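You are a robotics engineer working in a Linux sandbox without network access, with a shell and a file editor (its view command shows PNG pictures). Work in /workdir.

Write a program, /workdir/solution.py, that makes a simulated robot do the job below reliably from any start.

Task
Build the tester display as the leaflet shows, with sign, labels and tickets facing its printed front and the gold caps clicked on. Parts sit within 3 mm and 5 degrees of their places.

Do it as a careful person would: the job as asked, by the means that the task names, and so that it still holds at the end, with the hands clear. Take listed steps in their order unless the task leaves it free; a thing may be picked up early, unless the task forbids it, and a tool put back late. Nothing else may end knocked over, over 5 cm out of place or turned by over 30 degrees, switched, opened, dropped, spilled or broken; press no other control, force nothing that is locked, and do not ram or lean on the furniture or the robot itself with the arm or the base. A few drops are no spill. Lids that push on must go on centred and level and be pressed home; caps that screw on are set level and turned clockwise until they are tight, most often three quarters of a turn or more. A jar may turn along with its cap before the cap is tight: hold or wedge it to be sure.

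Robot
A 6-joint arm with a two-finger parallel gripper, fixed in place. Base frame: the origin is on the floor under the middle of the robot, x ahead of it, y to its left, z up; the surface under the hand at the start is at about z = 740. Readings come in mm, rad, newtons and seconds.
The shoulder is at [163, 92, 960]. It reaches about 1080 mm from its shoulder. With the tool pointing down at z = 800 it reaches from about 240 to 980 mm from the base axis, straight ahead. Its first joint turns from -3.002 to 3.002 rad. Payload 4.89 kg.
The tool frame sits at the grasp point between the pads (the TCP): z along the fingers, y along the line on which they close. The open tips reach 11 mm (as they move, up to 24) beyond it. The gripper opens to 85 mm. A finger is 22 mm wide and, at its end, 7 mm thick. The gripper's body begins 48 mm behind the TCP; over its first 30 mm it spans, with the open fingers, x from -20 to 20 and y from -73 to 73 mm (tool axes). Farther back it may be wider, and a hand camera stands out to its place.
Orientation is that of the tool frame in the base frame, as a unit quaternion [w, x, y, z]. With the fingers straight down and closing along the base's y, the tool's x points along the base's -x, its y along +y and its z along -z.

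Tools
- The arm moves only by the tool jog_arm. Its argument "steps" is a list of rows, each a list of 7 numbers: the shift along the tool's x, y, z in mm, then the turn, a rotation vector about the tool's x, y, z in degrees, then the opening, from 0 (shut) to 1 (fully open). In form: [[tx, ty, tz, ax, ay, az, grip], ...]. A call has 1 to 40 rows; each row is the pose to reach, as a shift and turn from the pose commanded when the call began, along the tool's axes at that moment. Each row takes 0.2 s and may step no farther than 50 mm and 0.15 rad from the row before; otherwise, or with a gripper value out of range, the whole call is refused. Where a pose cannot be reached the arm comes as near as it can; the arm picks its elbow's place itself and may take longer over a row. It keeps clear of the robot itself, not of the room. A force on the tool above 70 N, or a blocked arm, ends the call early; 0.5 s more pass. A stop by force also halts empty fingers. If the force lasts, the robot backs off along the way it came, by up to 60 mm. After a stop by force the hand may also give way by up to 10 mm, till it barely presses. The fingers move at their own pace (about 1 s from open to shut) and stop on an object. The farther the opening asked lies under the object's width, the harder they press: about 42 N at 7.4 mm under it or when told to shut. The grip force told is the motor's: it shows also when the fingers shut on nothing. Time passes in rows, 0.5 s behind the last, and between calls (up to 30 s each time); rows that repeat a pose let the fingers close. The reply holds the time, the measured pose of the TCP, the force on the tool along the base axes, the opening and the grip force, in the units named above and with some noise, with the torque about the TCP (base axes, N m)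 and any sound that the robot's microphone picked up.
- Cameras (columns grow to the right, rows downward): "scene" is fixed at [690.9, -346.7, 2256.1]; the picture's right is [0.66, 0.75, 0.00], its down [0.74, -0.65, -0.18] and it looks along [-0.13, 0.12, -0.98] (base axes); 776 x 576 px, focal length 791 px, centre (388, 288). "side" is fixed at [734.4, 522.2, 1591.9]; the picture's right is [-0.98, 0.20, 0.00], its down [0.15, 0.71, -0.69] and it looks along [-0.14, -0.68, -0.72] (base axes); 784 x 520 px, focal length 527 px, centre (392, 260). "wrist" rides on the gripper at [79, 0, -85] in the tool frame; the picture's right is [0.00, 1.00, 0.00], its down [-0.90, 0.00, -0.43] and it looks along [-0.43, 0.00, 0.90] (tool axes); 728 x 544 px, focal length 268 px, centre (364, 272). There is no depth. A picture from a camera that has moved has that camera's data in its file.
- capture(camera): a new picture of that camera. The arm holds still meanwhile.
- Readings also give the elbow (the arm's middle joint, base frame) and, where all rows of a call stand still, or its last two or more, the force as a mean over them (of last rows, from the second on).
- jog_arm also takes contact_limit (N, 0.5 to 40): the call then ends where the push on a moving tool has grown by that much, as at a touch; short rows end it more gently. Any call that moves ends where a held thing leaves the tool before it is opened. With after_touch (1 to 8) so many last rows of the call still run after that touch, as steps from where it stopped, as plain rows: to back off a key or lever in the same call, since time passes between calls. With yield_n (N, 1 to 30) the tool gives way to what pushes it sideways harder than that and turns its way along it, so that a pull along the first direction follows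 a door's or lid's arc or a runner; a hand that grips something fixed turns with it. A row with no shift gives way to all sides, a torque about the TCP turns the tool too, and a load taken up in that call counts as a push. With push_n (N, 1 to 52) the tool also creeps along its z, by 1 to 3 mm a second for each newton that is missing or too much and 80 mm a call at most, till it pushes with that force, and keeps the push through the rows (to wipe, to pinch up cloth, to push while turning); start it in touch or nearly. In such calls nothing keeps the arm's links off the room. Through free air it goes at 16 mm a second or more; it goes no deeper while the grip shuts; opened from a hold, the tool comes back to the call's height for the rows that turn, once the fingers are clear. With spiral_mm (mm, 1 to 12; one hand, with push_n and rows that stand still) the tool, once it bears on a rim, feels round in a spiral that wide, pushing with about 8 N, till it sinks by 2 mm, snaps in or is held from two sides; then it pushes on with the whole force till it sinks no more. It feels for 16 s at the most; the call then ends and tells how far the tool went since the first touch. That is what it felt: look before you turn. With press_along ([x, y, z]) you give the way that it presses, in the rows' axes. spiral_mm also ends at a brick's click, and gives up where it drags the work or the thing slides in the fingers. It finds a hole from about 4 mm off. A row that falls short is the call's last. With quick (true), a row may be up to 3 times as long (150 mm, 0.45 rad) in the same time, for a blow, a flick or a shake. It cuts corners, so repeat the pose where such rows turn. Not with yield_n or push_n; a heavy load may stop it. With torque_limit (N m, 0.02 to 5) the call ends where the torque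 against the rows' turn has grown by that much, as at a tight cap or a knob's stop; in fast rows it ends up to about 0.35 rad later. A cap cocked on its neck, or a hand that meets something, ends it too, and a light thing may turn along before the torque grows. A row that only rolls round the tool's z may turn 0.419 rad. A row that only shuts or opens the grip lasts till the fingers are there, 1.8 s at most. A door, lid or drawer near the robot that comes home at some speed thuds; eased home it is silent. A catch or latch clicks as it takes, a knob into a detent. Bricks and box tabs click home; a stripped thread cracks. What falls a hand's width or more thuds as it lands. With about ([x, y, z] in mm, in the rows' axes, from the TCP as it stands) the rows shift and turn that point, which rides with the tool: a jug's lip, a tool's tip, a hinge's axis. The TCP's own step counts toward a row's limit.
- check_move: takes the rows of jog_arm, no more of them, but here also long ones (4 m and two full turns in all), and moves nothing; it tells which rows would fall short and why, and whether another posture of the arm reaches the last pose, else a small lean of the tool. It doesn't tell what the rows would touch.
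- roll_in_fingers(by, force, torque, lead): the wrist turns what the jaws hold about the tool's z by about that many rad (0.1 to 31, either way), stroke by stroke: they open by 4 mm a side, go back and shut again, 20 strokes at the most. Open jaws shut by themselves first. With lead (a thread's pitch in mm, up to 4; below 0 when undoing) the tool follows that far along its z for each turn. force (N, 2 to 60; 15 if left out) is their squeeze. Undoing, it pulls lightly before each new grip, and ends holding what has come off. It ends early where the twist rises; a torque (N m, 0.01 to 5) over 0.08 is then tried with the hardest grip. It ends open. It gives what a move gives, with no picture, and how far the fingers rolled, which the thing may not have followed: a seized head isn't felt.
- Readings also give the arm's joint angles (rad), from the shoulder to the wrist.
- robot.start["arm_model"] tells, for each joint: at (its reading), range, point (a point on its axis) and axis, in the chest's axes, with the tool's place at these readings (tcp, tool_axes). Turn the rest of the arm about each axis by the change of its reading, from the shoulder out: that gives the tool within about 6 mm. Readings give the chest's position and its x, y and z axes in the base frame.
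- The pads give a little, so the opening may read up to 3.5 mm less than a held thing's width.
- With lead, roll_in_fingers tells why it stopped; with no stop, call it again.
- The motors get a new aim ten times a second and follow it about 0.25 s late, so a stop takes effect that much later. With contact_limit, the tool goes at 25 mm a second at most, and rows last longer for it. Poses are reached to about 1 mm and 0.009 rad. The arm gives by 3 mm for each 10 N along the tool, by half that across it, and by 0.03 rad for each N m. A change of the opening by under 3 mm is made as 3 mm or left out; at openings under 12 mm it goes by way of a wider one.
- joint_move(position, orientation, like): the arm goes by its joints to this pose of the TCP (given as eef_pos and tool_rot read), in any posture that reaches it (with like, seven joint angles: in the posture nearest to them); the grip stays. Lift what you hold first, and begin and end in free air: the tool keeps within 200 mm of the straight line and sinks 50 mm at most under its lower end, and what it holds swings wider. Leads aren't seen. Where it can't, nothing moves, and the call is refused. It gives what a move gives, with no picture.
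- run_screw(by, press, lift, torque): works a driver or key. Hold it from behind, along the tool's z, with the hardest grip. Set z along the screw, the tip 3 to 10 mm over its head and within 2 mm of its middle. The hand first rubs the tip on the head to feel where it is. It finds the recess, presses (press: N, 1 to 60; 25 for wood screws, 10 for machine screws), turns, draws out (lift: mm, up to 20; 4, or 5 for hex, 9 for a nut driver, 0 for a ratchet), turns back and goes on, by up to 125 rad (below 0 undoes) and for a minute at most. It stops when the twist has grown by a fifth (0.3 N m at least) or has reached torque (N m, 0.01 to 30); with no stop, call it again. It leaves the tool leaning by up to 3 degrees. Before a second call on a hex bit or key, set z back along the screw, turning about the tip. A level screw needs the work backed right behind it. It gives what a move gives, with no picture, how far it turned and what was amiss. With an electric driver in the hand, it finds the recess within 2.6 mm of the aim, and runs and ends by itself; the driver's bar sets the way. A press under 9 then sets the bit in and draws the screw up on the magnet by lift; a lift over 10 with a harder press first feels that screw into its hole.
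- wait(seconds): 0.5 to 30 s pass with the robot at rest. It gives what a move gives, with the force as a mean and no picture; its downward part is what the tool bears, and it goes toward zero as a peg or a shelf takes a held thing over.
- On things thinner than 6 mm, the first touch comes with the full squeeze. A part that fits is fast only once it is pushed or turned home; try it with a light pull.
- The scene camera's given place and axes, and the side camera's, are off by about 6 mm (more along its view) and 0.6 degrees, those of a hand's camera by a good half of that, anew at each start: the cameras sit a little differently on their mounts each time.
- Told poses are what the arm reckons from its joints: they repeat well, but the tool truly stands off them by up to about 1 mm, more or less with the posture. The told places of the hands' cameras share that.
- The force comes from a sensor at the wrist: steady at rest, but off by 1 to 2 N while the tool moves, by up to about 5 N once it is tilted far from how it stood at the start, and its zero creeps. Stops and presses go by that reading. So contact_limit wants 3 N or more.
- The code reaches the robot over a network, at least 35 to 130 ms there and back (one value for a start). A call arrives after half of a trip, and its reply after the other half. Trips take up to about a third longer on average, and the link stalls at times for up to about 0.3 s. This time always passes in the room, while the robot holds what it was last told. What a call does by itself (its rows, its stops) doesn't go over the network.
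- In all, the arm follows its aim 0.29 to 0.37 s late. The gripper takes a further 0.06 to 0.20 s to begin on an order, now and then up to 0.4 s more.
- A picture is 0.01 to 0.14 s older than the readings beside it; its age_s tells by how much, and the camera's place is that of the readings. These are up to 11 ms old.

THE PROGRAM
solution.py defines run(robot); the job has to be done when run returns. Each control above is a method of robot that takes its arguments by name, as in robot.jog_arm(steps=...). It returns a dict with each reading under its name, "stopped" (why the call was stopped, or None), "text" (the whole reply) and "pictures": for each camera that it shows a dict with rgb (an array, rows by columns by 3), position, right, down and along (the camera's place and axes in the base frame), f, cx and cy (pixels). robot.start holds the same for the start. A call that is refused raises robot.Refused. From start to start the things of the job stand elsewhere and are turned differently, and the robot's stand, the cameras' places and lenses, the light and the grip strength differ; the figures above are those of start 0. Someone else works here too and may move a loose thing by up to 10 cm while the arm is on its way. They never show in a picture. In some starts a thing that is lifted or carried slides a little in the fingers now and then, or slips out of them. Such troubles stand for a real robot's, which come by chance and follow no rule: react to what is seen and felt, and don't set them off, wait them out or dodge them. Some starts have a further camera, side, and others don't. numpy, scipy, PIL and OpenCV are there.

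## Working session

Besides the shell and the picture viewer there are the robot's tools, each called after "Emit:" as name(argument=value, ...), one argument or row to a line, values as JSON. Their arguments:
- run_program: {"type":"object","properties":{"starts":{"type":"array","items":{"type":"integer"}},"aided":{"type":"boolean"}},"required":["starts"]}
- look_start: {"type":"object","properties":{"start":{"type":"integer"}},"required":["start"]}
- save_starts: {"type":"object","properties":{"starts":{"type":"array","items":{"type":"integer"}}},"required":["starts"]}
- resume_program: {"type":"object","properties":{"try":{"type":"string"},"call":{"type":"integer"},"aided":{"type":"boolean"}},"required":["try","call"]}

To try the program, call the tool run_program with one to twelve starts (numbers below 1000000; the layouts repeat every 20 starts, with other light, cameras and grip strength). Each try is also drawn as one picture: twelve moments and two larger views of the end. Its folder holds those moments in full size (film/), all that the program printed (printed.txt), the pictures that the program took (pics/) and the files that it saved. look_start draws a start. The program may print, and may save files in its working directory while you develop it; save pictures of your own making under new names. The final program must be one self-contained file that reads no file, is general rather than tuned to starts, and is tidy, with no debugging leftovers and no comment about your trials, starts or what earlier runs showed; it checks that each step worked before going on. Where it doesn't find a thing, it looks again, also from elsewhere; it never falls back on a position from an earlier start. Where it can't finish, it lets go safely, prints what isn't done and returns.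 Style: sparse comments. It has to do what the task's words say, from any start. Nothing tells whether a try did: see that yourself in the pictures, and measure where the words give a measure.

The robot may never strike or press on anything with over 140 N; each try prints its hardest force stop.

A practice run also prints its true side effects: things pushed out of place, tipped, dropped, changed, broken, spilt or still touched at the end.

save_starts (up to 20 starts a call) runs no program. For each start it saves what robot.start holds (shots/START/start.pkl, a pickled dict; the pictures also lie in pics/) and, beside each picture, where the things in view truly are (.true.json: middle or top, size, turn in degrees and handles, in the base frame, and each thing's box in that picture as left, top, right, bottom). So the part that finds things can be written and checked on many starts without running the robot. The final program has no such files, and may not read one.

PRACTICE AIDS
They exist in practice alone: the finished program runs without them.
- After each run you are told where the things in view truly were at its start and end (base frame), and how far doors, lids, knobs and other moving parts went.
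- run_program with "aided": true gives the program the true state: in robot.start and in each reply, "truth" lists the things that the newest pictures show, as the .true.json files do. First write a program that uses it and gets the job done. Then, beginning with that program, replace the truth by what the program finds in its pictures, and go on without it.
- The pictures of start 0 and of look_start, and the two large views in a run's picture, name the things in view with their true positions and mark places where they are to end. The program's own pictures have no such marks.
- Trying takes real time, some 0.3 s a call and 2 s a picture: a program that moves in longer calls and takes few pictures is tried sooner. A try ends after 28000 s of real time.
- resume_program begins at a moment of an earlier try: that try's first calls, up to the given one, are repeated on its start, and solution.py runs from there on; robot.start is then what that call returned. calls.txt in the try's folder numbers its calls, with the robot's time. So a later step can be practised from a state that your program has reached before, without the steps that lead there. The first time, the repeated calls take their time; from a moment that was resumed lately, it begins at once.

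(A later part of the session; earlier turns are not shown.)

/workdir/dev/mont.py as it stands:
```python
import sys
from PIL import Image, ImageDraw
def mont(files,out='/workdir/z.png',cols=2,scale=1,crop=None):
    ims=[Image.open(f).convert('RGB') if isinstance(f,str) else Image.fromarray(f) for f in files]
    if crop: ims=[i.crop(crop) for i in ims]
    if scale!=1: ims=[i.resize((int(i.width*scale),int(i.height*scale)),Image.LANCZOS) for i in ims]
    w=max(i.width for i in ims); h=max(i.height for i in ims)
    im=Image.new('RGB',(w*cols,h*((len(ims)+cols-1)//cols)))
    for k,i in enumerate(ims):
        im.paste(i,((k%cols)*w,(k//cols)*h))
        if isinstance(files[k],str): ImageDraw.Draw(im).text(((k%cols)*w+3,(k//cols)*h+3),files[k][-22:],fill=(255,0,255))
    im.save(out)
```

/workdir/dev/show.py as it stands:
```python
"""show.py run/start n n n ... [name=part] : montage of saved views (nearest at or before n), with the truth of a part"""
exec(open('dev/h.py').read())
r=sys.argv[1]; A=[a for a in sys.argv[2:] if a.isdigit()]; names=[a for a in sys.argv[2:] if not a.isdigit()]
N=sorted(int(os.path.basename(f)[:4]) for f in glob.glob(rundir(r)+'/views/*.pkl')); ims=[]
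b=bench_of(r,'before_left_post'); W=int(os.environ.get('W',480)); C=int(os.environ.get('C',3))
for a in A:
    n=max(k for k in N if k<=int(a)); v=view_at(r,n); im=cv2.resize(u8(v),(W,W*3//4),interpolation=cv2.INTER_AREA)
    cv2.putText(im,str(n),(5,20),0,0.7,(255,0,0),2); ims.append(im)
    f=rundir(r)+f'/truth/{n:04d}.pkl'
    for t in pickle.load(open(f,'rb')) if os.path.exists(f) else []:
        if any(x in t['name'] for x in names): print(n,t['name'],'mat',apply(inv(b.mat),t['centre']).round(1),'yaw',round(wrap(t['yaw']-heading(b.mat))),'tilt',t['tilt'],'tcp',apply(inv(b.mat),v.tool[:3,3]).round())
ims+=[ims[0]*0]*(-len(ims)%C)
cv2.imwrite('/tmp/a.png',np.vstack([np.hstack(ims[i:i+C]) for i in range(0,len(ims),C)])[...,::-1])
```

```bash
cd /workdir; cat dev/p2.py
```

```text
# ---------------------------------------------------------------- the kit and the leaflet

TABLE_Z = 740.0
MAT_SIZE, MAT_THICKNESS = (866.0, 320.0), 9.0
BASE_THICKNESS, LEAFLET_WIDTH, WALL_Y = 26.0, 420.0, 485.0
POST_X, POST_Y, SUPPORT_X, SHELF_Y, POT_Y, TICKET_Y = 107.5, 71.0, 118.0, 21.0, -41.0, -78.0
POT_XS, TESTER_XS = (-96.0, -32.0, 32.0, 96.0), (-81.0, -27.0, 27.0, 81.0)
POST_TOP, GROOVE, SHOULDER, SHELF_TOP = 210.0, 60.0, 66.0, 18.0
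LABEL_HALF_ANGLE, LABEL_HEIGHTS = 52.0, np.arange(19.0, 56.0, 1.5)


class Plate(Shape):
    """A white board with slots (x, y, width, depth) and round wells (x, y, radius) in its top."""

    def __init__(self, size, bottom, top, slots, wells):
        self.size, self.slots, self.wells = size, slots, wells
        edges = [rectangle(*size, top, spacing=5)]
        edges += [rectangle(w, d, top, x, y, hole=True) for x, y, w, d in slots]
        edges += [circle(r, top, x, y, hole=True, count=28) for x, y, r in wells]
        super().__init__([block(*size, bottom, top)], edges, bright=True)

    def over_holes(self, points):
        x, y = points[:, :2].T
        return np.any([(np.abs(x - a) < w / 2) & (np.abs(y - b) < d / 2) for a, b, w, d in self.slots]
                      + [np.hypot(x - a, y - b) < radius for a, b, radius in self.wells], axis=0)

    def drawing(self, cell):
        x, y = grid_of(np.array(self.size) / 2 + 9, cell / 3)
        shade = np.where((np.abs(x) < self.size[0] / 2) & (np.abs(y) < self.size[1] / 2), 1.0, 0.55)
        for cx, cy, width, depth in self.slots:
            shade[(np.abs(x - cx) < width / 2) & (np.abs(y - cy) < depth / 2)] = 0.3
        for cx, cy, radius in self.wells:
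            shade[np.hypot(x - cx, y - cy) < radius] = 0.8
        return cv2.resize(shade.astype(np.float32), None, fx=1 / 3, fy=1 / 3,
                          interpolation=cv2.INTER_AREA)


def grid_of(half, cell):
    return np.meshgrid(*[np.arange(-(h // cell), h // cell + 1) * cell for h in half])


def post_shape():
    middle = POST_TOP / 2
    edges = prism([(-10, -9, middle), (10, -9, middle), (10, 9, middle), (-10, 9, middle)],
                  (0, 0, middle))
    edges = edges[(edges[:, 0] < 9.9) | (np.abs(edges[:, 1]) > 3.9) | (edges[:, 2] < middle)]
    mouth = [(10, -3.9, POST_TOP), (4, -3.9, POST_TOP), (4, 3.9, POST_TOP), (10, 3.9, POST_TOP)]
    return Shape([block(20, 18, 0, POST_TOP), drum(3.1, POST_TOP, POST_TOP + 9)],
                 [edges] + [line(a, b, UP) for a, b in zip(mouth, mouth[1:])])


def stepped(width, shoulder, upper_width, top):
    half = [(width / 2, 0), (width / 2, shoulder), (upper_width / 2, shoulder), (upper_width / 2, top)]
    return half + [(-a, z) for a, z in half[::-1]]


def spots(xs, ys, zs):
    return np.array(list(itertools.product(xs, ys, zs)), float)


@dataclass(eq=False)
class Kind:
    shape: Shape
    core: np.ndarray            # points well inside it, to find it by its colour
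    widths: dict                # tool yaw in its frame: width between the pads
    grips: list                 # x and height of the grip's middle, and how far the tips go beyond
    margins: tuple = (14, 12)   # how much wider the fingers open to take it and to leave it
    rack: tuple = None          # width, depth and height of its share of the rack that it comes in
    squeeze: float = 10         # how far under its width the fingers are sent
    spins: tuple = (0,)         # the turns in which it fits its place
    leans: tuple = (0, 10, -10, 15, 20, -20, 25, -25, 30, -30, 35, -35, 40, -40)
    pinches: tuple = ()         # frames and widths at which to take it when it has fallen
    twins: tuple = ((0, 0),)    # flips and turns after which it looks much the same
    prints: tuple = ()          # other colours than its own, and the solids within which it has them
    plain: float = 0.65         # the share of its outline that a good view bears out at least
    search: tuple = (1, 1)      # how widely to feel for its hole, along its x and y

    @property
    def round(self):
        return self.shape.solids[0].round

    def twin(self, flip, spin):
        body = {POST: POST_TOP, CAP: 12}.get(self, self.shape.height)
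        return shift(z=body / 2) @ turn(y=flip) @ turn(z=spin) @ shift(z=-body / 2)


def all_round(width):
    return dict.fromkeys(ANY_WAY, width)


def end_to_end(middle, length, x=0.0):
    return shift(x, 0, middle) @ turn(x=90), {90: length, -90: length}


ANY_WAY = tuple(range(-180, 180, 10))
END_FOR_END = ((0, 0), (180, 0))
FOUR_WAYS = tuple(itertools.product((0, 180), (0, 180)))
BASE = Plate((272.4, 182.3), -BASE_THICKNESS, 0,
             [(s * POST_X, POST_Y, 20.5, 18.3) for s in (-1, 1)]
             + [(s * SUPPORT_X, SHELF_Y, 8.4, 58.3) for s in (-1, 1)]
             + [(x, TICKET_Y, 40.8, 3.5) for x in POT_XS[:3]], [(x, POT_Y, 21.8) for x in POT_XS])
MAT = Shape([block(*MAT_SIZE, -MAT_THICKNESS, 0)], [rectangle(*MAT_SIZE, 0, hole=True, spacing=10)],
            bright=True)
RACK_FLOOR = 4.0

POST_WIDTHS = {0: 20, 180: 20, 90: 18, -90: 18}
POST = Kind(post_shape(), spots([0], [0], range(40, 205, 20)), POST_WIDTHS, [(0, 194, 15)],
            rack=(64, 46, 22), pinches=[(shift(z=z), POST_WIDTHS) for z in (185, 160, 130)],
            twins=tuple(itertools.product((0, 180), (0, 180, 90, -90))))
SIGN = Kind(Shape([block(206, 3, 0, 58), block(184, 3, 58, 88)],
                  [prism([(a, 0, z) for a, z in stepped(205.6, 58, 183.6, 88)], (0, 1.5, 0)),
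                   loop([(-90, -1.5, 2), (90, -1.5, 2), (90, -1.5, 86), (-90, -1.5, 86)],
                        (0, -1, 0), None)]),
            spots([-84, -36, 0, 40, 84], [0], [20, 76]), {90: 3, -90: 3},
            [(x, 70, 15) for x in (0, 15, -15, 25, -25, 35, -35)], (18, 14), rack=(236, 36, 17),
            pinches=[end_to_end(29, 58, x) for x in (96, -96, 99, -99)],
            twins=FOUR_WAYS, prints=[("white", block(220, 9, -9, 99)), ("sign", block(180, 2.5, 2, 86, y=-2)),
                                     ("gold", drum(21, 0.7, 4).at(shift(-61, 0, 44) @ turn(x=90)))])
CAP = Kind(Shape([drum(12.4, 0, 12)], [circle(12.4, 0, face=-UP), circle(12.4, 12, face=0 * UP),
                                       circle(3.3, 0, hole=True, face=-UP, count=12)], dome=(10.9, 12.5)),
           spots([-6, 0, 6], [-6, 0, 6], [11]), all_round(24.8), [(0, 8, 6), (0, 9, 3.5), (0, 10, 2.5)],
           spins=ANY_WAY, leans=(0, 10, -10, 20, -20, 30, -30), twins=END_FOR_END,
           pinches=[(shift(z=10), all_round(24.8)), end_to_end(11.7, 23.4)])
SUPPORT = Kind(Shape([block(8, 58, 0, SHOULDER), block(8, 28, SHOULDER, 84)],
                     [prism([(0, a, z) for a, z in stepped(57.8, 65.6, 28, 83.6)], (4, 0, 0))]),
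               spots([0], [-22, 0, 22], [25, 42, 60]), {0: 8, 180: 8}, [(0, 66, 15)],
               rack=(64, 82, 15), spins=(0, 180),
               pinches=[(shift(z=55), {0: 8, 180: 8}), (shift(z=76), {90: 28, -90: 28}),
                        (shift(z=45), {90: 58, -90: 58})])
SHELF = Kind(Plate((268.1, 56.2), 0, SHELF_TOP, [(s * SUPPORT_X, 0, 8.9, 28.9) for s in (-1, 1)],
                   [(x, 0, 15.9) for x in TESTER_XS]),
             None, {0: 31, 180: 31}, [(0, 14, 3.5)], (16, 12), spins=(0, 180), leans=(0, 6, 9))
TESTER = Kind(Shape([drum(14.9, 2, 67), drum(10.4, 72, 86.5)],
                    [circle(10.4, 86.5), circle(14.9, 1.5, face=-UP)]),
              np.vstack([spots([-5, 5], [-5, 5], [68, 80]), spots([-8, 8], [0], [8])]),
              all_round(30), [(0, 60, 8)], (12, 8),
              pinches=[(shift(z=z), all_round(width)) for z, width in ((54, 30), (32, 30), (80, 20.8))],
              twins=END_FOR_END, prints=[("white", block(24, 12, 17, 57, y=-14))])
POT = Kind(Shape([drum(20.6, 1, 24), drum(21.2, 24, 34.7), drum(20, 34.7, 36)],
                 [circle(20, 36), circle(21.2, 34.7), circle(21.2, 24, face=-UP), circle(20.3, 0.3, face=-UP)]),
           np.vstack([circle(16, 30, count=10)[:, :3], circle(16, 8, count=6)[:, :3]]),
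           all_round(42), [(0, 28, 8)], (12, 8), squeeze=3, twins=END_FOR_END, plain=0.5,
           pinches=[(shift(z=20), all_round(42)), end_to_end(18, 36)])
CUP = Kind(Shape([drum(20.9, 0, 45)],
                 [circle(20.9, 45), circle(19.6, 45, hole=True), circle(20.9, 0, face=-UP)]),
           np.vstack([circle(15, 45, count=10)[:, :3], circle(7, 45, count=4)[:, :3]]),
           all_round(41.8), [(0, 34, 10)], (12, 8), spins=ANY_WAY,
           pinches=[(shift(z=24), all_round(41.8))], twins=END_FOR_END, plain=0.5,
           prints=[("mirror", drum(25, -2, 47))])
TICKET = Kind(Shape([block(40, 3, 0, 27.8)],
                    [prism([(-19.9, 0, 0), (19.9, 0, 0), (19.9, 0, 27.7), (-19.9, 0, 27.7)],
                           (0, 1.5, 0))]),
              spots([-16, -8, 0, 8, 16], [0], [24]), {0: 40, 180: 40}, [(0, 20, 6)], (12, 8),
              rack=(84, 36, 11), squeeze=3, twins=FOUR_WAYS, search=(0.45, 0.9),
              pinches=[(shift(z=z), {0: 40, 180: 40}) for z in (22, 25, 14)] + [end_to_end(13.9, 27.8)])

# Hue, its tolerance, and the range of saturation.
COLOURS = {"mat": (211, 25, 0.10, 0.42), "wood": (26, 9, 0.40, 0.90), "sign": (156, 20, 0.22, 1),
           "gold": (42, 8, 0.45, 1), "pink": (340, 18, 0.33, 1), "teal": (179, 14, 0.36, 1),
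           "orange": (28, 9, 0.62, 1), "purple": (268, 20, 0.30, 1), "green": (118, 26, 0.20, 1),
           "blue": (220, 12, 0.45, 1), "brown": (18, 9, 0.28, 0.85), "steel": (0, 999, -1, 0.16),
           "white": (0, 999, -1, 0.09), "dark": (0, 999, -1, 1)}
BRIGHTNESS = {"steel": (25, 160), "white": (90, 999), "dark": (-1, 35)}


@dataclass(eq=False)
class Part:
    """A part, its place on the base, how deep it sinks in there, and the parts that take it."""
    name: str
    kind: Kind
    colour: str
    place: np.ndarray
    depth: float
    hosts: tuple = ()
    pose: np.ndarray = None     # None while it isn't known where it is
    home: np.ndarray = None     # where it stood in its rack
    last_seen: np.ndarray = None
    misses: tuple = ()          # tool poses in which the fingers failed to get it
    doubted: bool = False
    done: bool = False
    clicked: bool = False
    flaw: str = None

    @property
    def colours(self):
        return list(dict.fromkeys([self.colour] + [colour for colour, _ in self.kind.prints]))

    @property
    def own_colours(self):
        return (self.colour, "white") if self.kind is SIGN else (self.colour,)

    @property
    def fallen(self):
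        return tilt(self.pose) > 20

    def at_home(self, pose):
        return self.home is not None and norm((pose - self.home)[:3, 3]) < 6 and tilt(pose) < 8

    def lose(self, pose=None):
        self.last_seen = apply(self.pose if pose is None else pose, self.kind.shape.middle)
        self.pose = None

    def solids(self):
        return [solid.at(self.pose) for solid in self.kind.shape.bulk]


def leaflet():
    """The parts in the order of the leaflet's steps 2 to 9; step 1 is the base."""
    sides = (("left", -1), ("right", 1))
    post_foot = support_foot = -18.0
    post_top, shelf_foot = post_foot + POST_TOP, support_foot + SHOULDER
    posts = [Part(f"{side} post", POST, "wood", standing((s * POST_X, POST_Y, post_foot), 90 + 90 * s),
                  -post_foot) for side, s in sides]
    sign = Part("sign", SIGN, "sign", shift(0, POST_Y, post_top - GROOVE), GROOVE, posts)
    caps = [Part(f"{side} cap", CAP, "gold", shift(s * POST_X, POST_Y, post_top), 9, [post])
            for (side, s), post in zip(sides, posts)]
    supports = [Part(f"{side} support", SUPPORT, "wood", shift(s * SUPPORT_X, SHELF_Y, support_foot),
                     -support_foot) for side, s in sides]
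    shelf = Part("shelf", SHELF, "white", shift(0, SHELF_Y, shelf_foot), 20, supports)
    testers = [Part(f"{colour} tester", TESTER, colour, shift(x, SHELF_Y, shelf_foot + SHELF_TOP - 12),
                    12, [shelf]) for colour, x in zip(("pink", "teal", "orange", "purple"), TESTER_XS)]
    creams = list(zip(("green", "blue", "brown"), POT_XS))
    pots = [Part(f"{colour} pot", POT, colour, shift(x, POT_Y, -8), 8) for colour, x in creams]
    cup = Part("steel cup", CUP, "steel", shift(POT_XS[3], POT_Y, -8), 8)
    tickets = [Part(f"{colour} ticket", TICKET, colour, shift(x, TICKET_Y, -8), 8) for colour, x in creams]
    return [*posts, sign, *caps, *supports, shelf, *testers, *pots, cup, *tickets]
```

```bash
cd /workdir; export OMP_NUM_THREADS=1 OPENBLAS_NUM_THREADS=1; ls runs/022_start200/views | tr '\n' ' ' | cut -c1-900; echo; W=640 C=2 python3 dev/show.py 22/200 395 439 463 535; cat dev/h.py
```

```text
0003.pkl 0005.pkl 0007.pkl 0009.pkl 0011.pkl 0013.pkl 0015.pkl 0017.pkl 0020.pkl 0022.pkl 0024.pkl 0026.pkl 0028.pkl 0030.pkl 0035.pkl 0045.pkl 0047.pkl 0055.pkl 0059.pkl 0071.pkl 0087.pkl 0089.pkl 0091.pkl 0093.pkl 0097.pkl 0099.pkl 0106.pkl 0120.pkl 0122.pkl 0124.pkl 0128.pkl 0135.pkl 0147.pkl 0150.pkl 0163.pkl 0175.pkl 0179.pkl 0187.pkl 0198.pkl 0201.pkl 0211.pkl 0219.pkl 0223.pkl 0230.pkl 0241.pkl 0244.pkl 0254.pkl 0262.pkl 0266.pkl 0273.pkl 0284.pkl 0288.pkl 0295.pkl 0306.pkl 0310.pkl 0322.pkl 0333.pkl 0337.pkl 0340.pkl 0348.pkl 0357.pkl 0359.pkl 0361.pkl 0363.pkl 0367.pkl 0376.pkl 0384.pkl 0386.pkl 0388.pkl 0390.pkl 0395.pkl 0402.pkl 0404.pkl 0406.pkl 0408.pkl 0410.pkl 0412.pkl 0414.pkl 0416.pkl 0418.pkl 0420.pkl 0422.pkl 0425.pkl 0427.pkl 0429.pkl 0431.pkl 0433.pkl 0438.pkl 0446.pkl 0448.pkl 0450.pkl 0452.pkl 0454.pkl 0456.pkl 0458.pkl 0462.pkl 0470.pkl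 0472.pkl 0474.pkl 0476.pkl 

"""offline harness: exec(open('dev/h.py').read())"""
import sys,glob,pickle,os,json,time
sys.path.insert(0,'/workdir/dev')
from mont import mont
exec(''.join(open(f).read() for f in sorted(glob.glob('/workdir/dev/p[1-9].py')))+open('/workdir/dev/tail.py').read())
LEVEL=1
def dbg(*a,level=1):
    if level<=LEVEL: print(' '.join(_fmt(x) for x in a))
def dbg_view(v): pass
def dbg_state(*a,**k): pass
def rundir(n):
    n,_,s=str(n).partition('/'); return glob.glob(f'/workdir/runs/{int(n):03d}_'+(f'start{s}' if s else '*'))[0]
def load_view(f):
    d=pickle.load(open(f,'rb')); v=View.__new__(View); v.__dict__.update(d); v.rgb=np.float32(v.rgb)
    v.blockers=[Solid(-h,h,r,p) for h,r,p in d['blockers']]; v.n=int(os.path.basename(f)[:4]); return v
def views_of(n,lo=0,hi=9999): return [load_view(f) for f in sorted(glob.glob(rundir(n)+'/views/*.pkl')) if lo<=int(os.path.basename(f)[:4])<=hi]
def view_at(n,k): return load_view(rundir(n)+f'/views/{k:04d}.pkl')
class _R: pass
def bench_of(n,name='survey',k=0):
    d=pickle.load(open(sorted(glob.glob(rundir(n)+f'/states/*{name}*.pkl'))[k],'rb')); r=_R(); r.start=d['start']; r.Refused=KeyError
    b=globals().get('Builder',Bench)(r); _load(b,d); b.P={p.name:p for p in b.parts}; return b
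def u8(v): return np.clip(v.rgb,0,255).astype(np.uint8)
def overlay(v,shape,pose,size=70,s=3,**h):
    t=Trace(v,shape,pose,1,**h); H,W=v.rgb.shape[:2]
    if size:
        c=np.median(t.pixels,0).astype(int) if len(t.pixels) else np.array([364,272]); c=np.clip(c,size,[W-size,H-size]); o=c-size
        a=u8(v)[o[1]:o[1]+2*size,o[0]:o[0]+2*size]
    else: a=u8(v); o=np.zeros(2)
    a=cv2.resize(a,None,fx=s,fy=s,interpolation=cv2.INTER_CUBIC)
    for p in ((t.pixels-o+.5)*s-.5).round().astype(int): cv2.circle(a,tuple(map(int,p)),0 if size else 1,(255,0,0),-1)
    return a
def truth0(s):
    out={}
    for f in glob.glob(f'/workdir/shots/{s%20}/pics/*.true.json'):
        for t in json.load(open(f))['things']: out[(t['name'],tuple(t['centre']))]=t
    return list(out.values())

TN={POST:'grooved post',SIGN:'header sign',SUPPORT:'shelf support',SHELF:'display shelf'}
def tname(p): return TN.get(p.kind) or {TESTER:p.colour+' tester',POT:p.colour+' cream pot',TICKET:p.colour+' name ticket'}.get(p.kind)
def compare(b,T):
    out=[]
    for p in b.parts:
        if p.pose is None: out.append(p.name+' MISSING'); continue
        c=[t for t in T if t['name']==tname(p)]
        if not c: continue
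        m=apply(p.pose,(0,0,c[0]['size'][2]/2)); t=min(c,key=lambda t:norm(m-t['centre']))
        e=m-t['centre']; y=wrap(heading(p.pose)-t['yaw'],180 if len(p.kind.spins)==2 else 360)
        out.append(f"{p.name} {norm(e[:2]):.1f}/{e[2]:.1f}/{y:.0f}"+('!!' if norm(e)>2 or abs(y)>3 else ''))
    return '; '.join(out)
```

View /tmp/a.png

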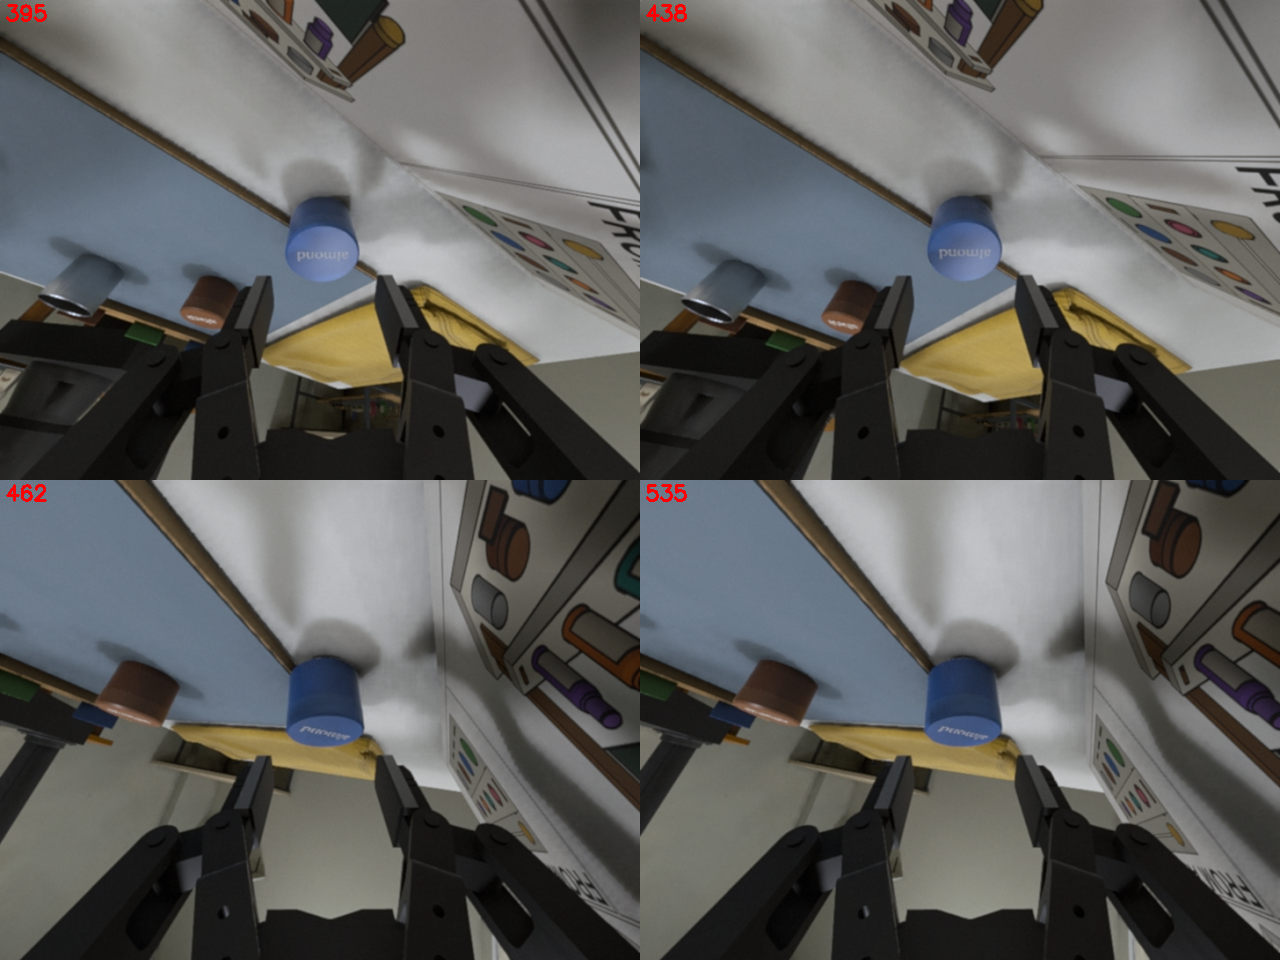

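```bash
cd /workdir; grep -n -A14 -E "^#?397|call 397" runs/022_start200/texts.txt | head -30 | cut -c1-400; head -c 600 runs/022_start200/texts.txt; cat dev/p5.py
```

```text
3976:#397 time: 654.5
3977-eef_pos: [451.6, -601.8, 804.9]
3978-tool_rot: [-0.084, 0.979, -0.058, -0.176]
3979-force: [1.2, 0.6, -0.6]
3980-moment: [-0.03, 0.21, 0.04]
3981-width: 54.0
3982-grip_force: 0.1
3983-joint angles: [-1.108, 0.915, 0.0, 1.073, 1.656, 1.789, 2.19]
3984-elbow: [217.0, -297.9, 1218.8]
3985-joints allow a turn about the tool's z of: [0.873, -5.236]
3986-chest position: [0.1, 0.1, 960.1]
3987-chest axes: [[1.0, 0.0, 0.0], [0.0, 1.0, 0.0], [0.0, 0.0, 1.0]]
3988-stopped in row 3: the force on the tool changed by as much as was asked; the commanded pose now lies on the row's line, as far along as the tool got
3989-#398 time: 655.3
3990-eef_pos: [450.4, -602.3, 817.3]
#2 time: 2.9
eef_pos: [305.0, -417.7, 1067.8]
tool_rot: [0.002, 0.383, 0.924, -0.001]
force: [-0.3, -0.1, -0.4]
moment: [0.02, -0.02, 0.0]
width: 85.2
grip_force: 0.1
joint angles: [-1.321, -0.049, 0.0, 1.812, 1.766, 1.569, -0.534]
elbow: [62.0, 21.9, 1384.8]
joints allow a turn about the tool's z of: [3.491, -2.443]
chest position: [0.1, 0.1, 960.1]
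chest axes: [[1.0, -0.0001, 0.0], [0.0001, 1.0, 0.0], [0.0, 0.0, 1.0]]
#4 time: 5.5
eef_pos: [461.2, -262.8, 1067.6]
tool_rot: [0.002, 0.383, 0.924, -0.002]
force: [-0.3, -0.1, 0.0]
moment: [0.02, -0.04, -0.01]
width: 85.2
grip_force: 0.0
joint an# ---------------------------------------------------------------- the bench

TALLEST = 235.0
WRIST_RADIUS = 52.0
SIGHT = np.array([[79.0, 0.0, -85.0], [-0.17, 0.0, 0.985]])


def gap(points, solids, enough):
    """The least distance from the points to the solids, as far as it is under enough."""
    low, high = points.min(0) - enough, points.max(0) + enough
    for solid in solids:
        extent = np.abs(solid.pose[:3, :3]) @ solid.half
        if (solid.pose[:3, 3] + extent > low).all() and (solid.pose[:3, 3] - extent < high).all():
            enough = min(enough, solid.distance(points).min())
    return enough


class Bench:
    """Knows what stands where, and takes the hand and its camera from place to place in between."""

    def __init__(self, robot):
        self.robot, self.arm = robot, Arm(robot)
        self.parts = leaflet()
        self.mat = self.base = self.leaflet = None
        self.surveyed, self.asides = False, itertools.cycle((70, -50, 130))
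        self.held = self.hold = None
        self.error, self.balance, self.mounts = np.eye(4), None, []
        self.rng = np.random.default_rng(0)

    def part_of(self, kind):
        return next(part for part in self.parts if part.kind is kind)

    def standing_about(self, *but):
        return [p for p in self.parts if p.pose is not None and p is not self.held and p not in but]

    def things(self, *but):
        solids = [solid for part in self.standing_about(*but) for solid in part.solids()]
        return solids + ([] if self.base is None or BASE in but else [BASE.solids[0].at(self.base)])

    def racks(self):
        return [block(*p.kind.rack[:2], -RACK_FLOOR, p.kind.rack[2] - RACK_FLOOR).at(p.home)
                for p in self.parts if p.home is not None]

    def floors(self):
        return [MAT.solids[0].at(self.mat), block(3000, 3000, -99, -MAT_THICKNESS).at(self.mat)]

    def grounds(self):
        return self.floors() + [BASE.solids[0].at(self.base)]

    def clear_of_ground(self, points):
        """Each point's distance from table, mat and base, with the base's holes left free."""
        on_base = apply(inv(self.base), points)
        base = np.where(BASE.over_holes(on_base), on_base[:, 2] + 18, BASE.distance(on_base))
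        return np.min([base] + [solid.distance(points) for solid in self.floors()], axis=0)

    def cloths(self):
        return [block(300, 500, -MAT_THICKNESS, 25, s * (MAT_SIZE[0] / 2 + 160)).at(self.mat) for s in (-1, 1)]

    def room(self):
        """The wall and the leaning leaflet behind the mat, the cloths beside it, and the robot's stand."""
        foot, width = shift(0, MAT_SIZE[1] / 2 + 30, -MAT_THICKNESS), 1800
        if self.leaflet is not None:
            foot, width = inv(self.mat) @ self.leaflet @ shift(y=-12), LEAFLET_WIDTH + 100
        solids = [block(width, 200, 0, 380, 0, 100).at(foot @ turn(x=-27)),
                  block(3000, 200, -99, 1500, 0, WALL_Y + 100)]
        if not self.surveyed:
            solids.append(block(MAT_SIZE[0] + 40, MAT_SIZE[1] + 40, 0, TALLEST))
        stand = [drum(200, -999, -110).at(shift(*self.arm.shoulder)), drum(120, -110, 90).at(shift(*self.arm.shoulder))]
        cloths = [cloth for cloth in self.cloths()
                  if all(cloth.distance(part.pose[None, :3, 3]) > 8 + 50 * part.fallen for part in self.standing_about())]
        return [solid.at(self.mat) for solid in solids] + cloths + stand

    def obstacles(self, *but):
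        return self.room() + self.racks() + self.things(*but)

    def clearance(self, pose, opening, solids, enough, laden=False):
        points = hand_points(round(opening))
        if laden and self.held:
            points = np.vstack([points, apply(self.hold, self.held.kind.shape.skin)])
        wrist = gap(self.arm.posture(pose).balls, solids, enough + WRIST_RADIUS) - WRIST_RADIUS
        return gap(apply(pose, points), solids, wrist) if wrist > 0 else wrist

    def within_reach(self, pose):
        inward = unit((self.arm.shoulder - pose[:3, 3]) * (1, 1, 0))
        for _ in range(60):
            if self.arm.posture(pose).stretch > 0.965:
                pose = shift(*10 * inward) @ pose
        return pose

    def routes(self, start, goal):
        """Ways from start to goal: straight, over the top, by the front, and then any way round."""
        yield [goal]
        top = max(start[2, 3], goal[2, 3])
        forward = -self.mat[:3, 1]
        options = itertools.product((0, 30, 70, 120, 180, 250, 330), (0, 50, 90, 150), (0, 50, 150))
        for rise, out, back in sorted(options, key=sum):
            ends = shift(*out * forward) @ start, shift(*back * forward) @ goal
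            above = [self.within_reach(raised(pose, top + rise - pose[2, 3])) for pose in ends]
            yield [ends[0], *above, ends[1], goal]
        rng = np.random.default_rng(0)
        for size in np.linspace(60, 260, 300):
            ends = [raised(pose, rng.choice((0, 25, 60))) for pose in (start, goal)]
            vias = [self.within_reach(shift(*size * rng.uniform((-1, -1, 0), 1)) @ pose) for pose in ends]
            yield [ends[0], *vias, ends[1], goal]

    def travel(self, goal):
        arm, start = self.arm, self.arm.aim
        solids = self.obstacles() + self.floors()
        opening = arm.width if self.held else max(arm.width, arm.opening)
        ends = [(pose[:3, 3], self.clearance(pose, opening, solids, 18, True)) for pose in (start, goal)]
        rooms = {}

        def free(pose, widening):
            key = pose.round(2).tobytes()
            if key not in rooms:
                reached = arm.reaches(pose, 0.01) or norm((pose - start)[:3, 3]) < 40
                rooms[key] = self.clearance(pose, opening, solids, 20, True) if reached else -np.inf
            return rooms[key] >= min(18, *(room - 1.5 + widening * norm(pose[:3, 3] - end)
                                           for end, room in ends))

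        for widening, count in ((0.12, 85), (0.04, 85), (0.04, None), (0.0, None)):
            for route in itertools.islice(self.routes(start, goal), count):
                if all(free(pose, widening) for pose in route):
                    poses = [pose for a, b in zip([start] + route, route)
                             if not np.allclose(a, b, atol=1e-3) for pose in arm.sweep(a, b)]
                    if all(free(pose, widening) for pose in poses):
                        dbg(" travel", widening, count, len(poses), untwist(inv(self.mat) @ goal)[:3], [e[1] for e in ends], level=2)  #dbg
                        return arm.follow(poses)
        raise NoWay("there is no free way for the hand")

    def vantage(self, point, distance, yaw=0.0, lean=0.0):
        """A tool pose from which the camera sees a point well, or None."""
        solids = self.obstacles() + self.floors()
        pose = frame((self.mat @ pointing_down(yaw, lean))[:3, :3])
        pose = shift(*point - apply(pose, SIGHT[0] + distance * SIGHT[1])) @ pose
        for rise in range(0, 200, 20):
            tried = self.within_reach(raised(pose, rise))
            if self.arm.reaches(tried) and self.clearance(tried, self.arm.width, solids, 25, True) >= 22:
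                return tried
        return None

    def look(self):
        view = View(self.robot.capture(camera="wrist")["pictures"]["wrist"])
        if self.balance is None:
            white = white_of(view)
            self.balance = white.mean() / white
        view.rgb *= self.balance
        self.mounts.append(untwist(inv(self.arm.pose) @ view.told))
        view.tool = view.told @ inv(twist(np.median(self.mounts, axis=0)))
        view.camera = view.told @ self.error
        view.blockers = [solid.at(view.tool, 0.3) for solid in finger_solids(self.arm.width + 1.2)]
        dbg_view(view)  #dbg
        return view

    def look_from(self, stations):
        views = []
        for station in stations:
            pose = self.vantage(*station)
            if pose is not None:
                with contextlib.suppress(NoWay):
                    self.travel(pose)
                    views.append(self.look())
        return views

    def overview(self, aside=0):
        side = 1 if apply(inv(self.mat), self.arm.aim[:3, 3])[0] > 0 else -1
        there = [(apply(self.mat, (side * x, aside - 40, 0)), 410) for x in (330, 110, -110, -330)]
        back = [(apply(self.mat, (side * x, aside - 30, 0)), 450, 0, 25) for x in (-270, 0, 270)]
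        return self.look_from(there + back)

    def look_round(self, point, distance):
        turns = (-90, 30), (0, 30), (0, -10), (90, 30), (160, 20)
        return self.look_from([(point, distance, *turning) for turning in turns])


class Surveyor(Bench):
    """Finds the mat, the base and the parts, and the hand camera's true place."""

    def find_mat(self):
        for _ in range(4):
            picture = self.robot.capture(camera="scene")["pictures"]["scene"]
            self.mat = find_mat([View(picture)], self.arm.pose[:3, 3])
            if self.mat is not None:
                if self.mat[:3, 1] @ (self.mat[:3, 3] - self.arm.shoulder) < 0:
                    self.mat = self.mat @ turn(z=180)
                return
            inward = unit((self.arm.shoulder - self.arm.aim[:3, 3]) * (1, 1, 0))
            self.arm.glide(shift(*40 * inward + 50 * UP) @ self.arm.aim)
        raise Trouble("the mat isn't to be seen")

    def find_base(self, views):
        """The base's rough pose; views gains closer ones."""
        for _ in range(2):
            base = find_plate(BASE, views, self.mat, BASE_THICKNESS, 0.25)
            middle = (self.mat if base is None else base)[:3, 3]
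            views += self.look_from([(middle, 340, 90), (middle, 340, -90)])
            if base is not None:
                return standing(middle, heading(base))
        raise Trouble("the base isn't to be seen")

    def calibrate(self, views, span):
        fits = [fit(BASE, self.base, [view], (span, span, 0.7 * span, 0, 0, span / 8), (20, 20, 9, 1, 1, 2),
                    blockers=self.things(BASE)) for view in views]
        good = [(view, pose) for view, (pose, share) in zip(views, fits) if share > 0.5]
        dbg("calibration shares", [share for _, share in fits])  #dbg
        if len(good) < 3:
            raise Trouble("the base isn't seen well enough")
        self.error, self.base = calibrate(*zip(*good), self.base)
        dbg("calibration", untwist(self.error), untwist(self.base))  #dbg
        self.mat[2, 3] = self.base[2, 3] - BASE_THICKNESS
        for view in views:
            view.camera = view.told @ self.error

    def survey(self):
        self.surveyed, self.base = False, None
        for part in self.parts:
            part.pose = part.home = None
        self.find_mat()
        views = self.overview()
        self.base = self.find_base(views)
        self.calibrate(views, 12)
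        self.mat, _ = fit(MAT, self.mat, views, (40, 40, 0, 0, 0, 4), (50, 50, 0, 0, 0, 5),
                          blockers=self.things())
        self.leaflet = find_leaflet(views, self.mat)
        order = (SHELF, POST, SIGN, TESTER, SUPPORT, POT, CAP, TICKET, CUP)
        for part in sorted(self.parts, key=lambda p: order.index(p.kind)):
            pose, score = self.locate(part, views)
            part.pose = pose if score > 0.42 else None
        self.surveyed = all(part.pose is not None for part in self.parts if part.kind is POST)
        middle = self.base[:3, 3]
        views += self.look_from([(middle, 200, -90), (middle, 230, 0, 25), (middle, 190, 0, -10),
                                 (middle, 200, 90), (middle, 220, 170, -15)])
        self.calibrate(views, 3)
        for part in self.standing_about():
            part.pose = self.facing(part, self.refit(part, part.pose, views, 2)[0], views)
            if part.kind.rack:
                part.home = standing(part.pose[:3, 3], heading(part.pose))
        self.find_missing(views)
        self.surveyed = True

    def survey_again(self):
        """Looks whether the base and the loose parts are still where they were, and finds them if not."""
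        views = self.overview()
        try:
            self.follow_base(views)
        except Trouble:
            self.move_base(self.find_base(views))
            self.follow_base(views, 6)
        for part in self.standing_about():
            if not part.done:
                pose, score = self.rate(part, part.pose, views, 3)
                dbg("again", part.name, score, level=1 + (score > 0.7))  #dbg
                if score < 0.55 or norm((pose - part.pose)[:3, 3]) > 3:
                    part.lose()
        self.find_missing(views)

    def find_missing(self, views):
        for part in self.parts:
            if part.pose is None:
                part.pose = self.search(part, views)
        if any(part.pose is None for part in self.parts):
            views = views + self.overview(next(self.asides))
            for part in self.parts:
                if part.pose is None:
                    part.pose = self.search(part, views)

    def move_base(self, base):
        for part in self.parts:
            if part.done:
                part.pose = base @ inv(self.base) @ part.pose
        self.base = base

    def follow_base(self, views, span=3):
        hiding = self.held.solids() if self.held else []
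        base, share = fit(BASE, self.base, views, (span, span, 0, 0, 0, span / 6), (5, 5, 1, 0, 0, 1),
                          blockers=self.things(BASE) + hiding)
        dbg("base", untwist(inv(self.base) @ base), share, level=1 + (share > 0.8))  #dbg
        if share < 0.5:
            raise Trouble("the base isn't where it was")
        self.move_base(base)

    def refit(self, part, pose, views, span):
        """A loose part's pose and the share of its outline that is borne out."""
        kind, askew = part.kind, tilt(pose) > 3
        yaw = 0 if kind.round and tilt(pose) < 8 else 10
        loose = np.array([30, 30, 0.6, 0, 0, yaw])
        spans = np.array([span, span, 0, 0, 0, min(span, yaw, 6)])
        racked = kind.rack and tilt(pose) < 8
        if kind is SIGN and racked:
            loose[3], spans[3] = 3, 4 * (span < 6)
        elif len(views) > 2 and askew:
            loose[2:5] = 4, 8, 8
        axes = standing(apply(pose, kind.shape.middle * (tilt(pose) > 20)), heading(pose))
        pose, share = fit(kind.shape, pose, views, spans, loose, axes,
                          blockers=self.things(part) + ([] if racked else self.racks()),
                          floor=self.mat[2, 3] + kind.rack[2] + 1 if racked else -np.inf)
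        return self.rested(part, pose), share

    def rested(self, part, pose):
        """The pose of a fallen part, put right on the surface that it lies on."""
        if tilt(pose) < 20:
            return pose
        shape, up = part.kind.shape, pose[2, :3]
        if norm(up - up.round()) * shape.radius < 1.5 and not part.kind.round:
            pose = pose @ shift(*shape.middle) @ turn(*np.degrees(np.cross(up.round(), up))) @ shift(*-shape.middle)
        air = gap(apply(pose, shape.skin), self.grounds(), 9)
        return raised(pose, -air * (abs(air) < 2))

    def rate(self, part, guess, views, span):
        pose, share = self.refit(part, guess, views, span)
        return pose, share * min(1.0, 0.4 + colour_share(part, pose, views, self.things(part)))

    def guesses(self, part, views):
        """Poses in which a part may be standing on the mat or in its rack."""
        kind, others = part.kind, self.things(part)
        if kind is SHELF:
            levels = (0, BASE_THICKNESS) if self.surveyed else (0,)
            return [find_plate(kind.shape, views, self.mat, level, 0.0, others) for level in levels]
        poses = [pose for pose in colour_peaks(kind, part.colour, views, self.mat)
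                 if gap(apply(pose, [(0, 0, 12)]), others, 9) > 6
                 and sum(view.shows(apply(pose, kind.core), others).mean() > 0.6 for view in views) > 1][:8]
        if kind is SIGN:
            poses += [pose @ shift(y=-2) @ turn(x=-3) for pose in poses]
        if kind is POT:
            for pose in list(poses):
                on_mat = apply(inv(self.mat), pose[:3, 3])
                over = np.abs(on_mat[:2]) - np.array(MAT_SIZE) / 2
                if over.max() > -5:
                    out = np.sign(on_mat) * np.r_[over == over.max(), 0]
                    poses.append(pose @ shift(*-5 * out - 4 * UP) @ turn(*14 * np.cross(UP, out)))
                    poses.append(raised(pose, -MAT_THICKNESS))
        return poses

    def locate(self, part, views):
        """The pose of a part that stands upright, and how well the views bear it out."""
        pose, score = None, 0.0
        for guess in self.guesses(part, views):
            if guess is not None and score < 0.85:
                pose, score = max((pose, score), self.rate(part, guess, views, 9), key=lambda f: f[1])
        dbg("located", part.name, None if pose is None else untwist(inv(self.mat) @ pose), score)  #dbg
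        return None if pose is None else self.facing(part, pose, views), score

    def alike(self, part):
        """For each of a part's colours the other things that may show it."""
        table = [(3000, 1000, -10, -9, 0, s * (MAT_SIZE[1] / 2 + 498)) for s in (-1, 1)]
        table += [(1000, 3000, -10, -9, s * (MAT_SIZE[0] / 2 + 498)) for s in (-1, 1)]
        small = self.things(part, BASE, self.part_of(SHELF))
        others = {"white": self.things(part) + [block(*piece).at(self.mat) for piece in table],
                  "wood": small + self.racks(), "gold": small + self.cloths()}
        return {colour: [solid.at(np.eye(4), 1) for solid in others.get(colour, small)]
                for colour in part.colours}

    def scrutinise(self, part, views, around):
        """The pose of a part that lies in any way around a point, and how well close views bear it out."""
        kind, about = part.kind, self.things(part) + self.racks()
        under = circle(kind.shape.radius, 0)[:, :3] + around * (1, 1, 0)
        floor = next(z for z in self.mat[2, 3] + np.arange(-10, 30) if self.clear_of_ground(under + z * UP).max() > 0)
        likeness = Likeness(part, views, self.alike(part), about, around, floor - 1)
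        twins = np.array([kind.twin(*twin) for twin in kind.twins])
        swing = 180 / kind.shape.radius
        span = np.array([1.5, 1.5, 1.5 + kind.shape.height / 40, swing, swing, 0 if kind.round else 2])

        def judged(pose, handicap, span):
            pose, share = fit(kind.shape, pose, views, span, 2 * span, pose @ shift(*kind.shape.middle),
                              blockers=about)
            skin = apply(pose, kind.shape.skin)
            colours = likeness.colours(pose[None, :3, :3], apply(pose, [kind.shape.middle]), None)[0]
            share += np.clip(marks(part, pose, views, about), -0.1, 0.1)
            dbg("  fit", tilt(pose), share, colours, gap(skin, about + self.floors(), 9), level=2)  #dbg
            rests = gap(skin, about + self.floors(), 9) < 4 and self.clear_of_ground(skin).min() > -3
            return (rests * (share + colours / 2 - handicap), pose,
                    share * min(1.0, (1 if part.at_home(pose) else 0.5) + 1.5 * colours))

        guesses = [(pose, 0.04 * tipping) for tipping in (0, 1) for pose in likeness.likely_poses(twins, tipping)]
        guesses += [] if part.pose is None else [(part.pose, 0)]
        found = [judged(pose @ twin, handicap, span) for (pose, handicap), twin in itertools.product(guesses, twins)]
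        found.sort(key=lambda f: -f[0])
        found += [judged(pose, 0.04, 2.5 * span) for _, pose, share in found[:2] if share < 0.75]
        worth, pose, share = max(found, key=lambda f: f[0], default=(0, None, 0))
        if worth <= 0:
            return None, 0.0
        if tilt(pose) < 3:
            pose = standing(pose[:3, 3], heading(pose))
        dbg("searched", part.name, apply(inv(self.mat) @ pose, kind.shape.middle), tilt(pose), share)  #dbg
        return self.rested(part, self.facing(part, pose, views)), share

    def look_closely(self, part, point):
        views, part.doubted = self.look_round(point, 150 + part.kind.shape.radius), True
        dbg_state(self, "searched " + part.name, middle=point, close=len(views))  #dbg
        return self.scrutinise(part, views, point) if len(views) > 1 else (None, 0.0)

    def whereabouts(self, part, views):
        """Places at which a part's colour shows in views from afar, the likeliest first."""
        alike = self.alike(part)
        hiding = self.grounds() + self.room()
        hiding += [solid.at(np.eye(4), 2) for solid in self.things(part, BASE) + self.racks()]
        floors = self.grounds() + self.racks() + [s for p in self.standing_about() if p.kind is SHELF for s in p.solids()]
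        images = [np.max([evidence(view, colour, alike[colour]) for colour in part.own_colours], axis=0)
                  for view in views]
        near = self.base[:3, 3] if part.last_seen is None else part.last_seen
        return blobs(part.kind.shape, views, images, self.mat, hiding, floors, near)

    def search(self, part, views):
        """The pose of a part that may stand or lie anywhere, or None."""
        upright, score = self.locate(part, views)
        places = self.whereabouts(part, views)[:3]
        if score > 0.42:
            part.pose = upright
            places.insert(0, apply(upright, part.kind.shape.middle))
        if part.last_seen is not None:
            places.append(np.r_[part.last_seen[:2], self.base[2, 3]])
        best = (upright, score - 0.1)
        for i, place in enumerate(places):
            if all(norm(place - other) > 0.6 * part.kind.shape.radius for other in places[:i]):
                best = max(best, self.look_closely(part, place), key=lambda found: found[1])
                if best[1] > 0.66:
                    break
        return best[0] if best[1] > 0.55 else None

    def facing(self, part, pose, views):
        """A part's pose, turned as its groove or its print shows."""
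        kind, others = part.kind, self.things(part)
        if kind is TESTER and tilt(pose) < 20:
            return pose @ turn(z=label_turn(pose, views, others))
        if kind is POT and tilt(pose) < 20:
            for view in sorted(views, key=lambda v: norm(v.camera[:3, 3] - pose[:3, 3])):
                angle = lettering_turn(part, pose, view)
                if angle is not None:
                    return pose @ turn(z=angle)
        if kind.round:
            return pose
        near = [view for view in views if kind is POST or norm(view.camera[:3, 3] - pose[:3, 3]) < 260]
        front, back = (marks(part, pose @ turn(z=spin), near, others) for spin in (0, 180))
        dbg("marks", part.name, front, back, level=1 + (front > back - 0.02))  #dbg
        return pose @ turn(z=180) if back > front + 0.09 else pose
```

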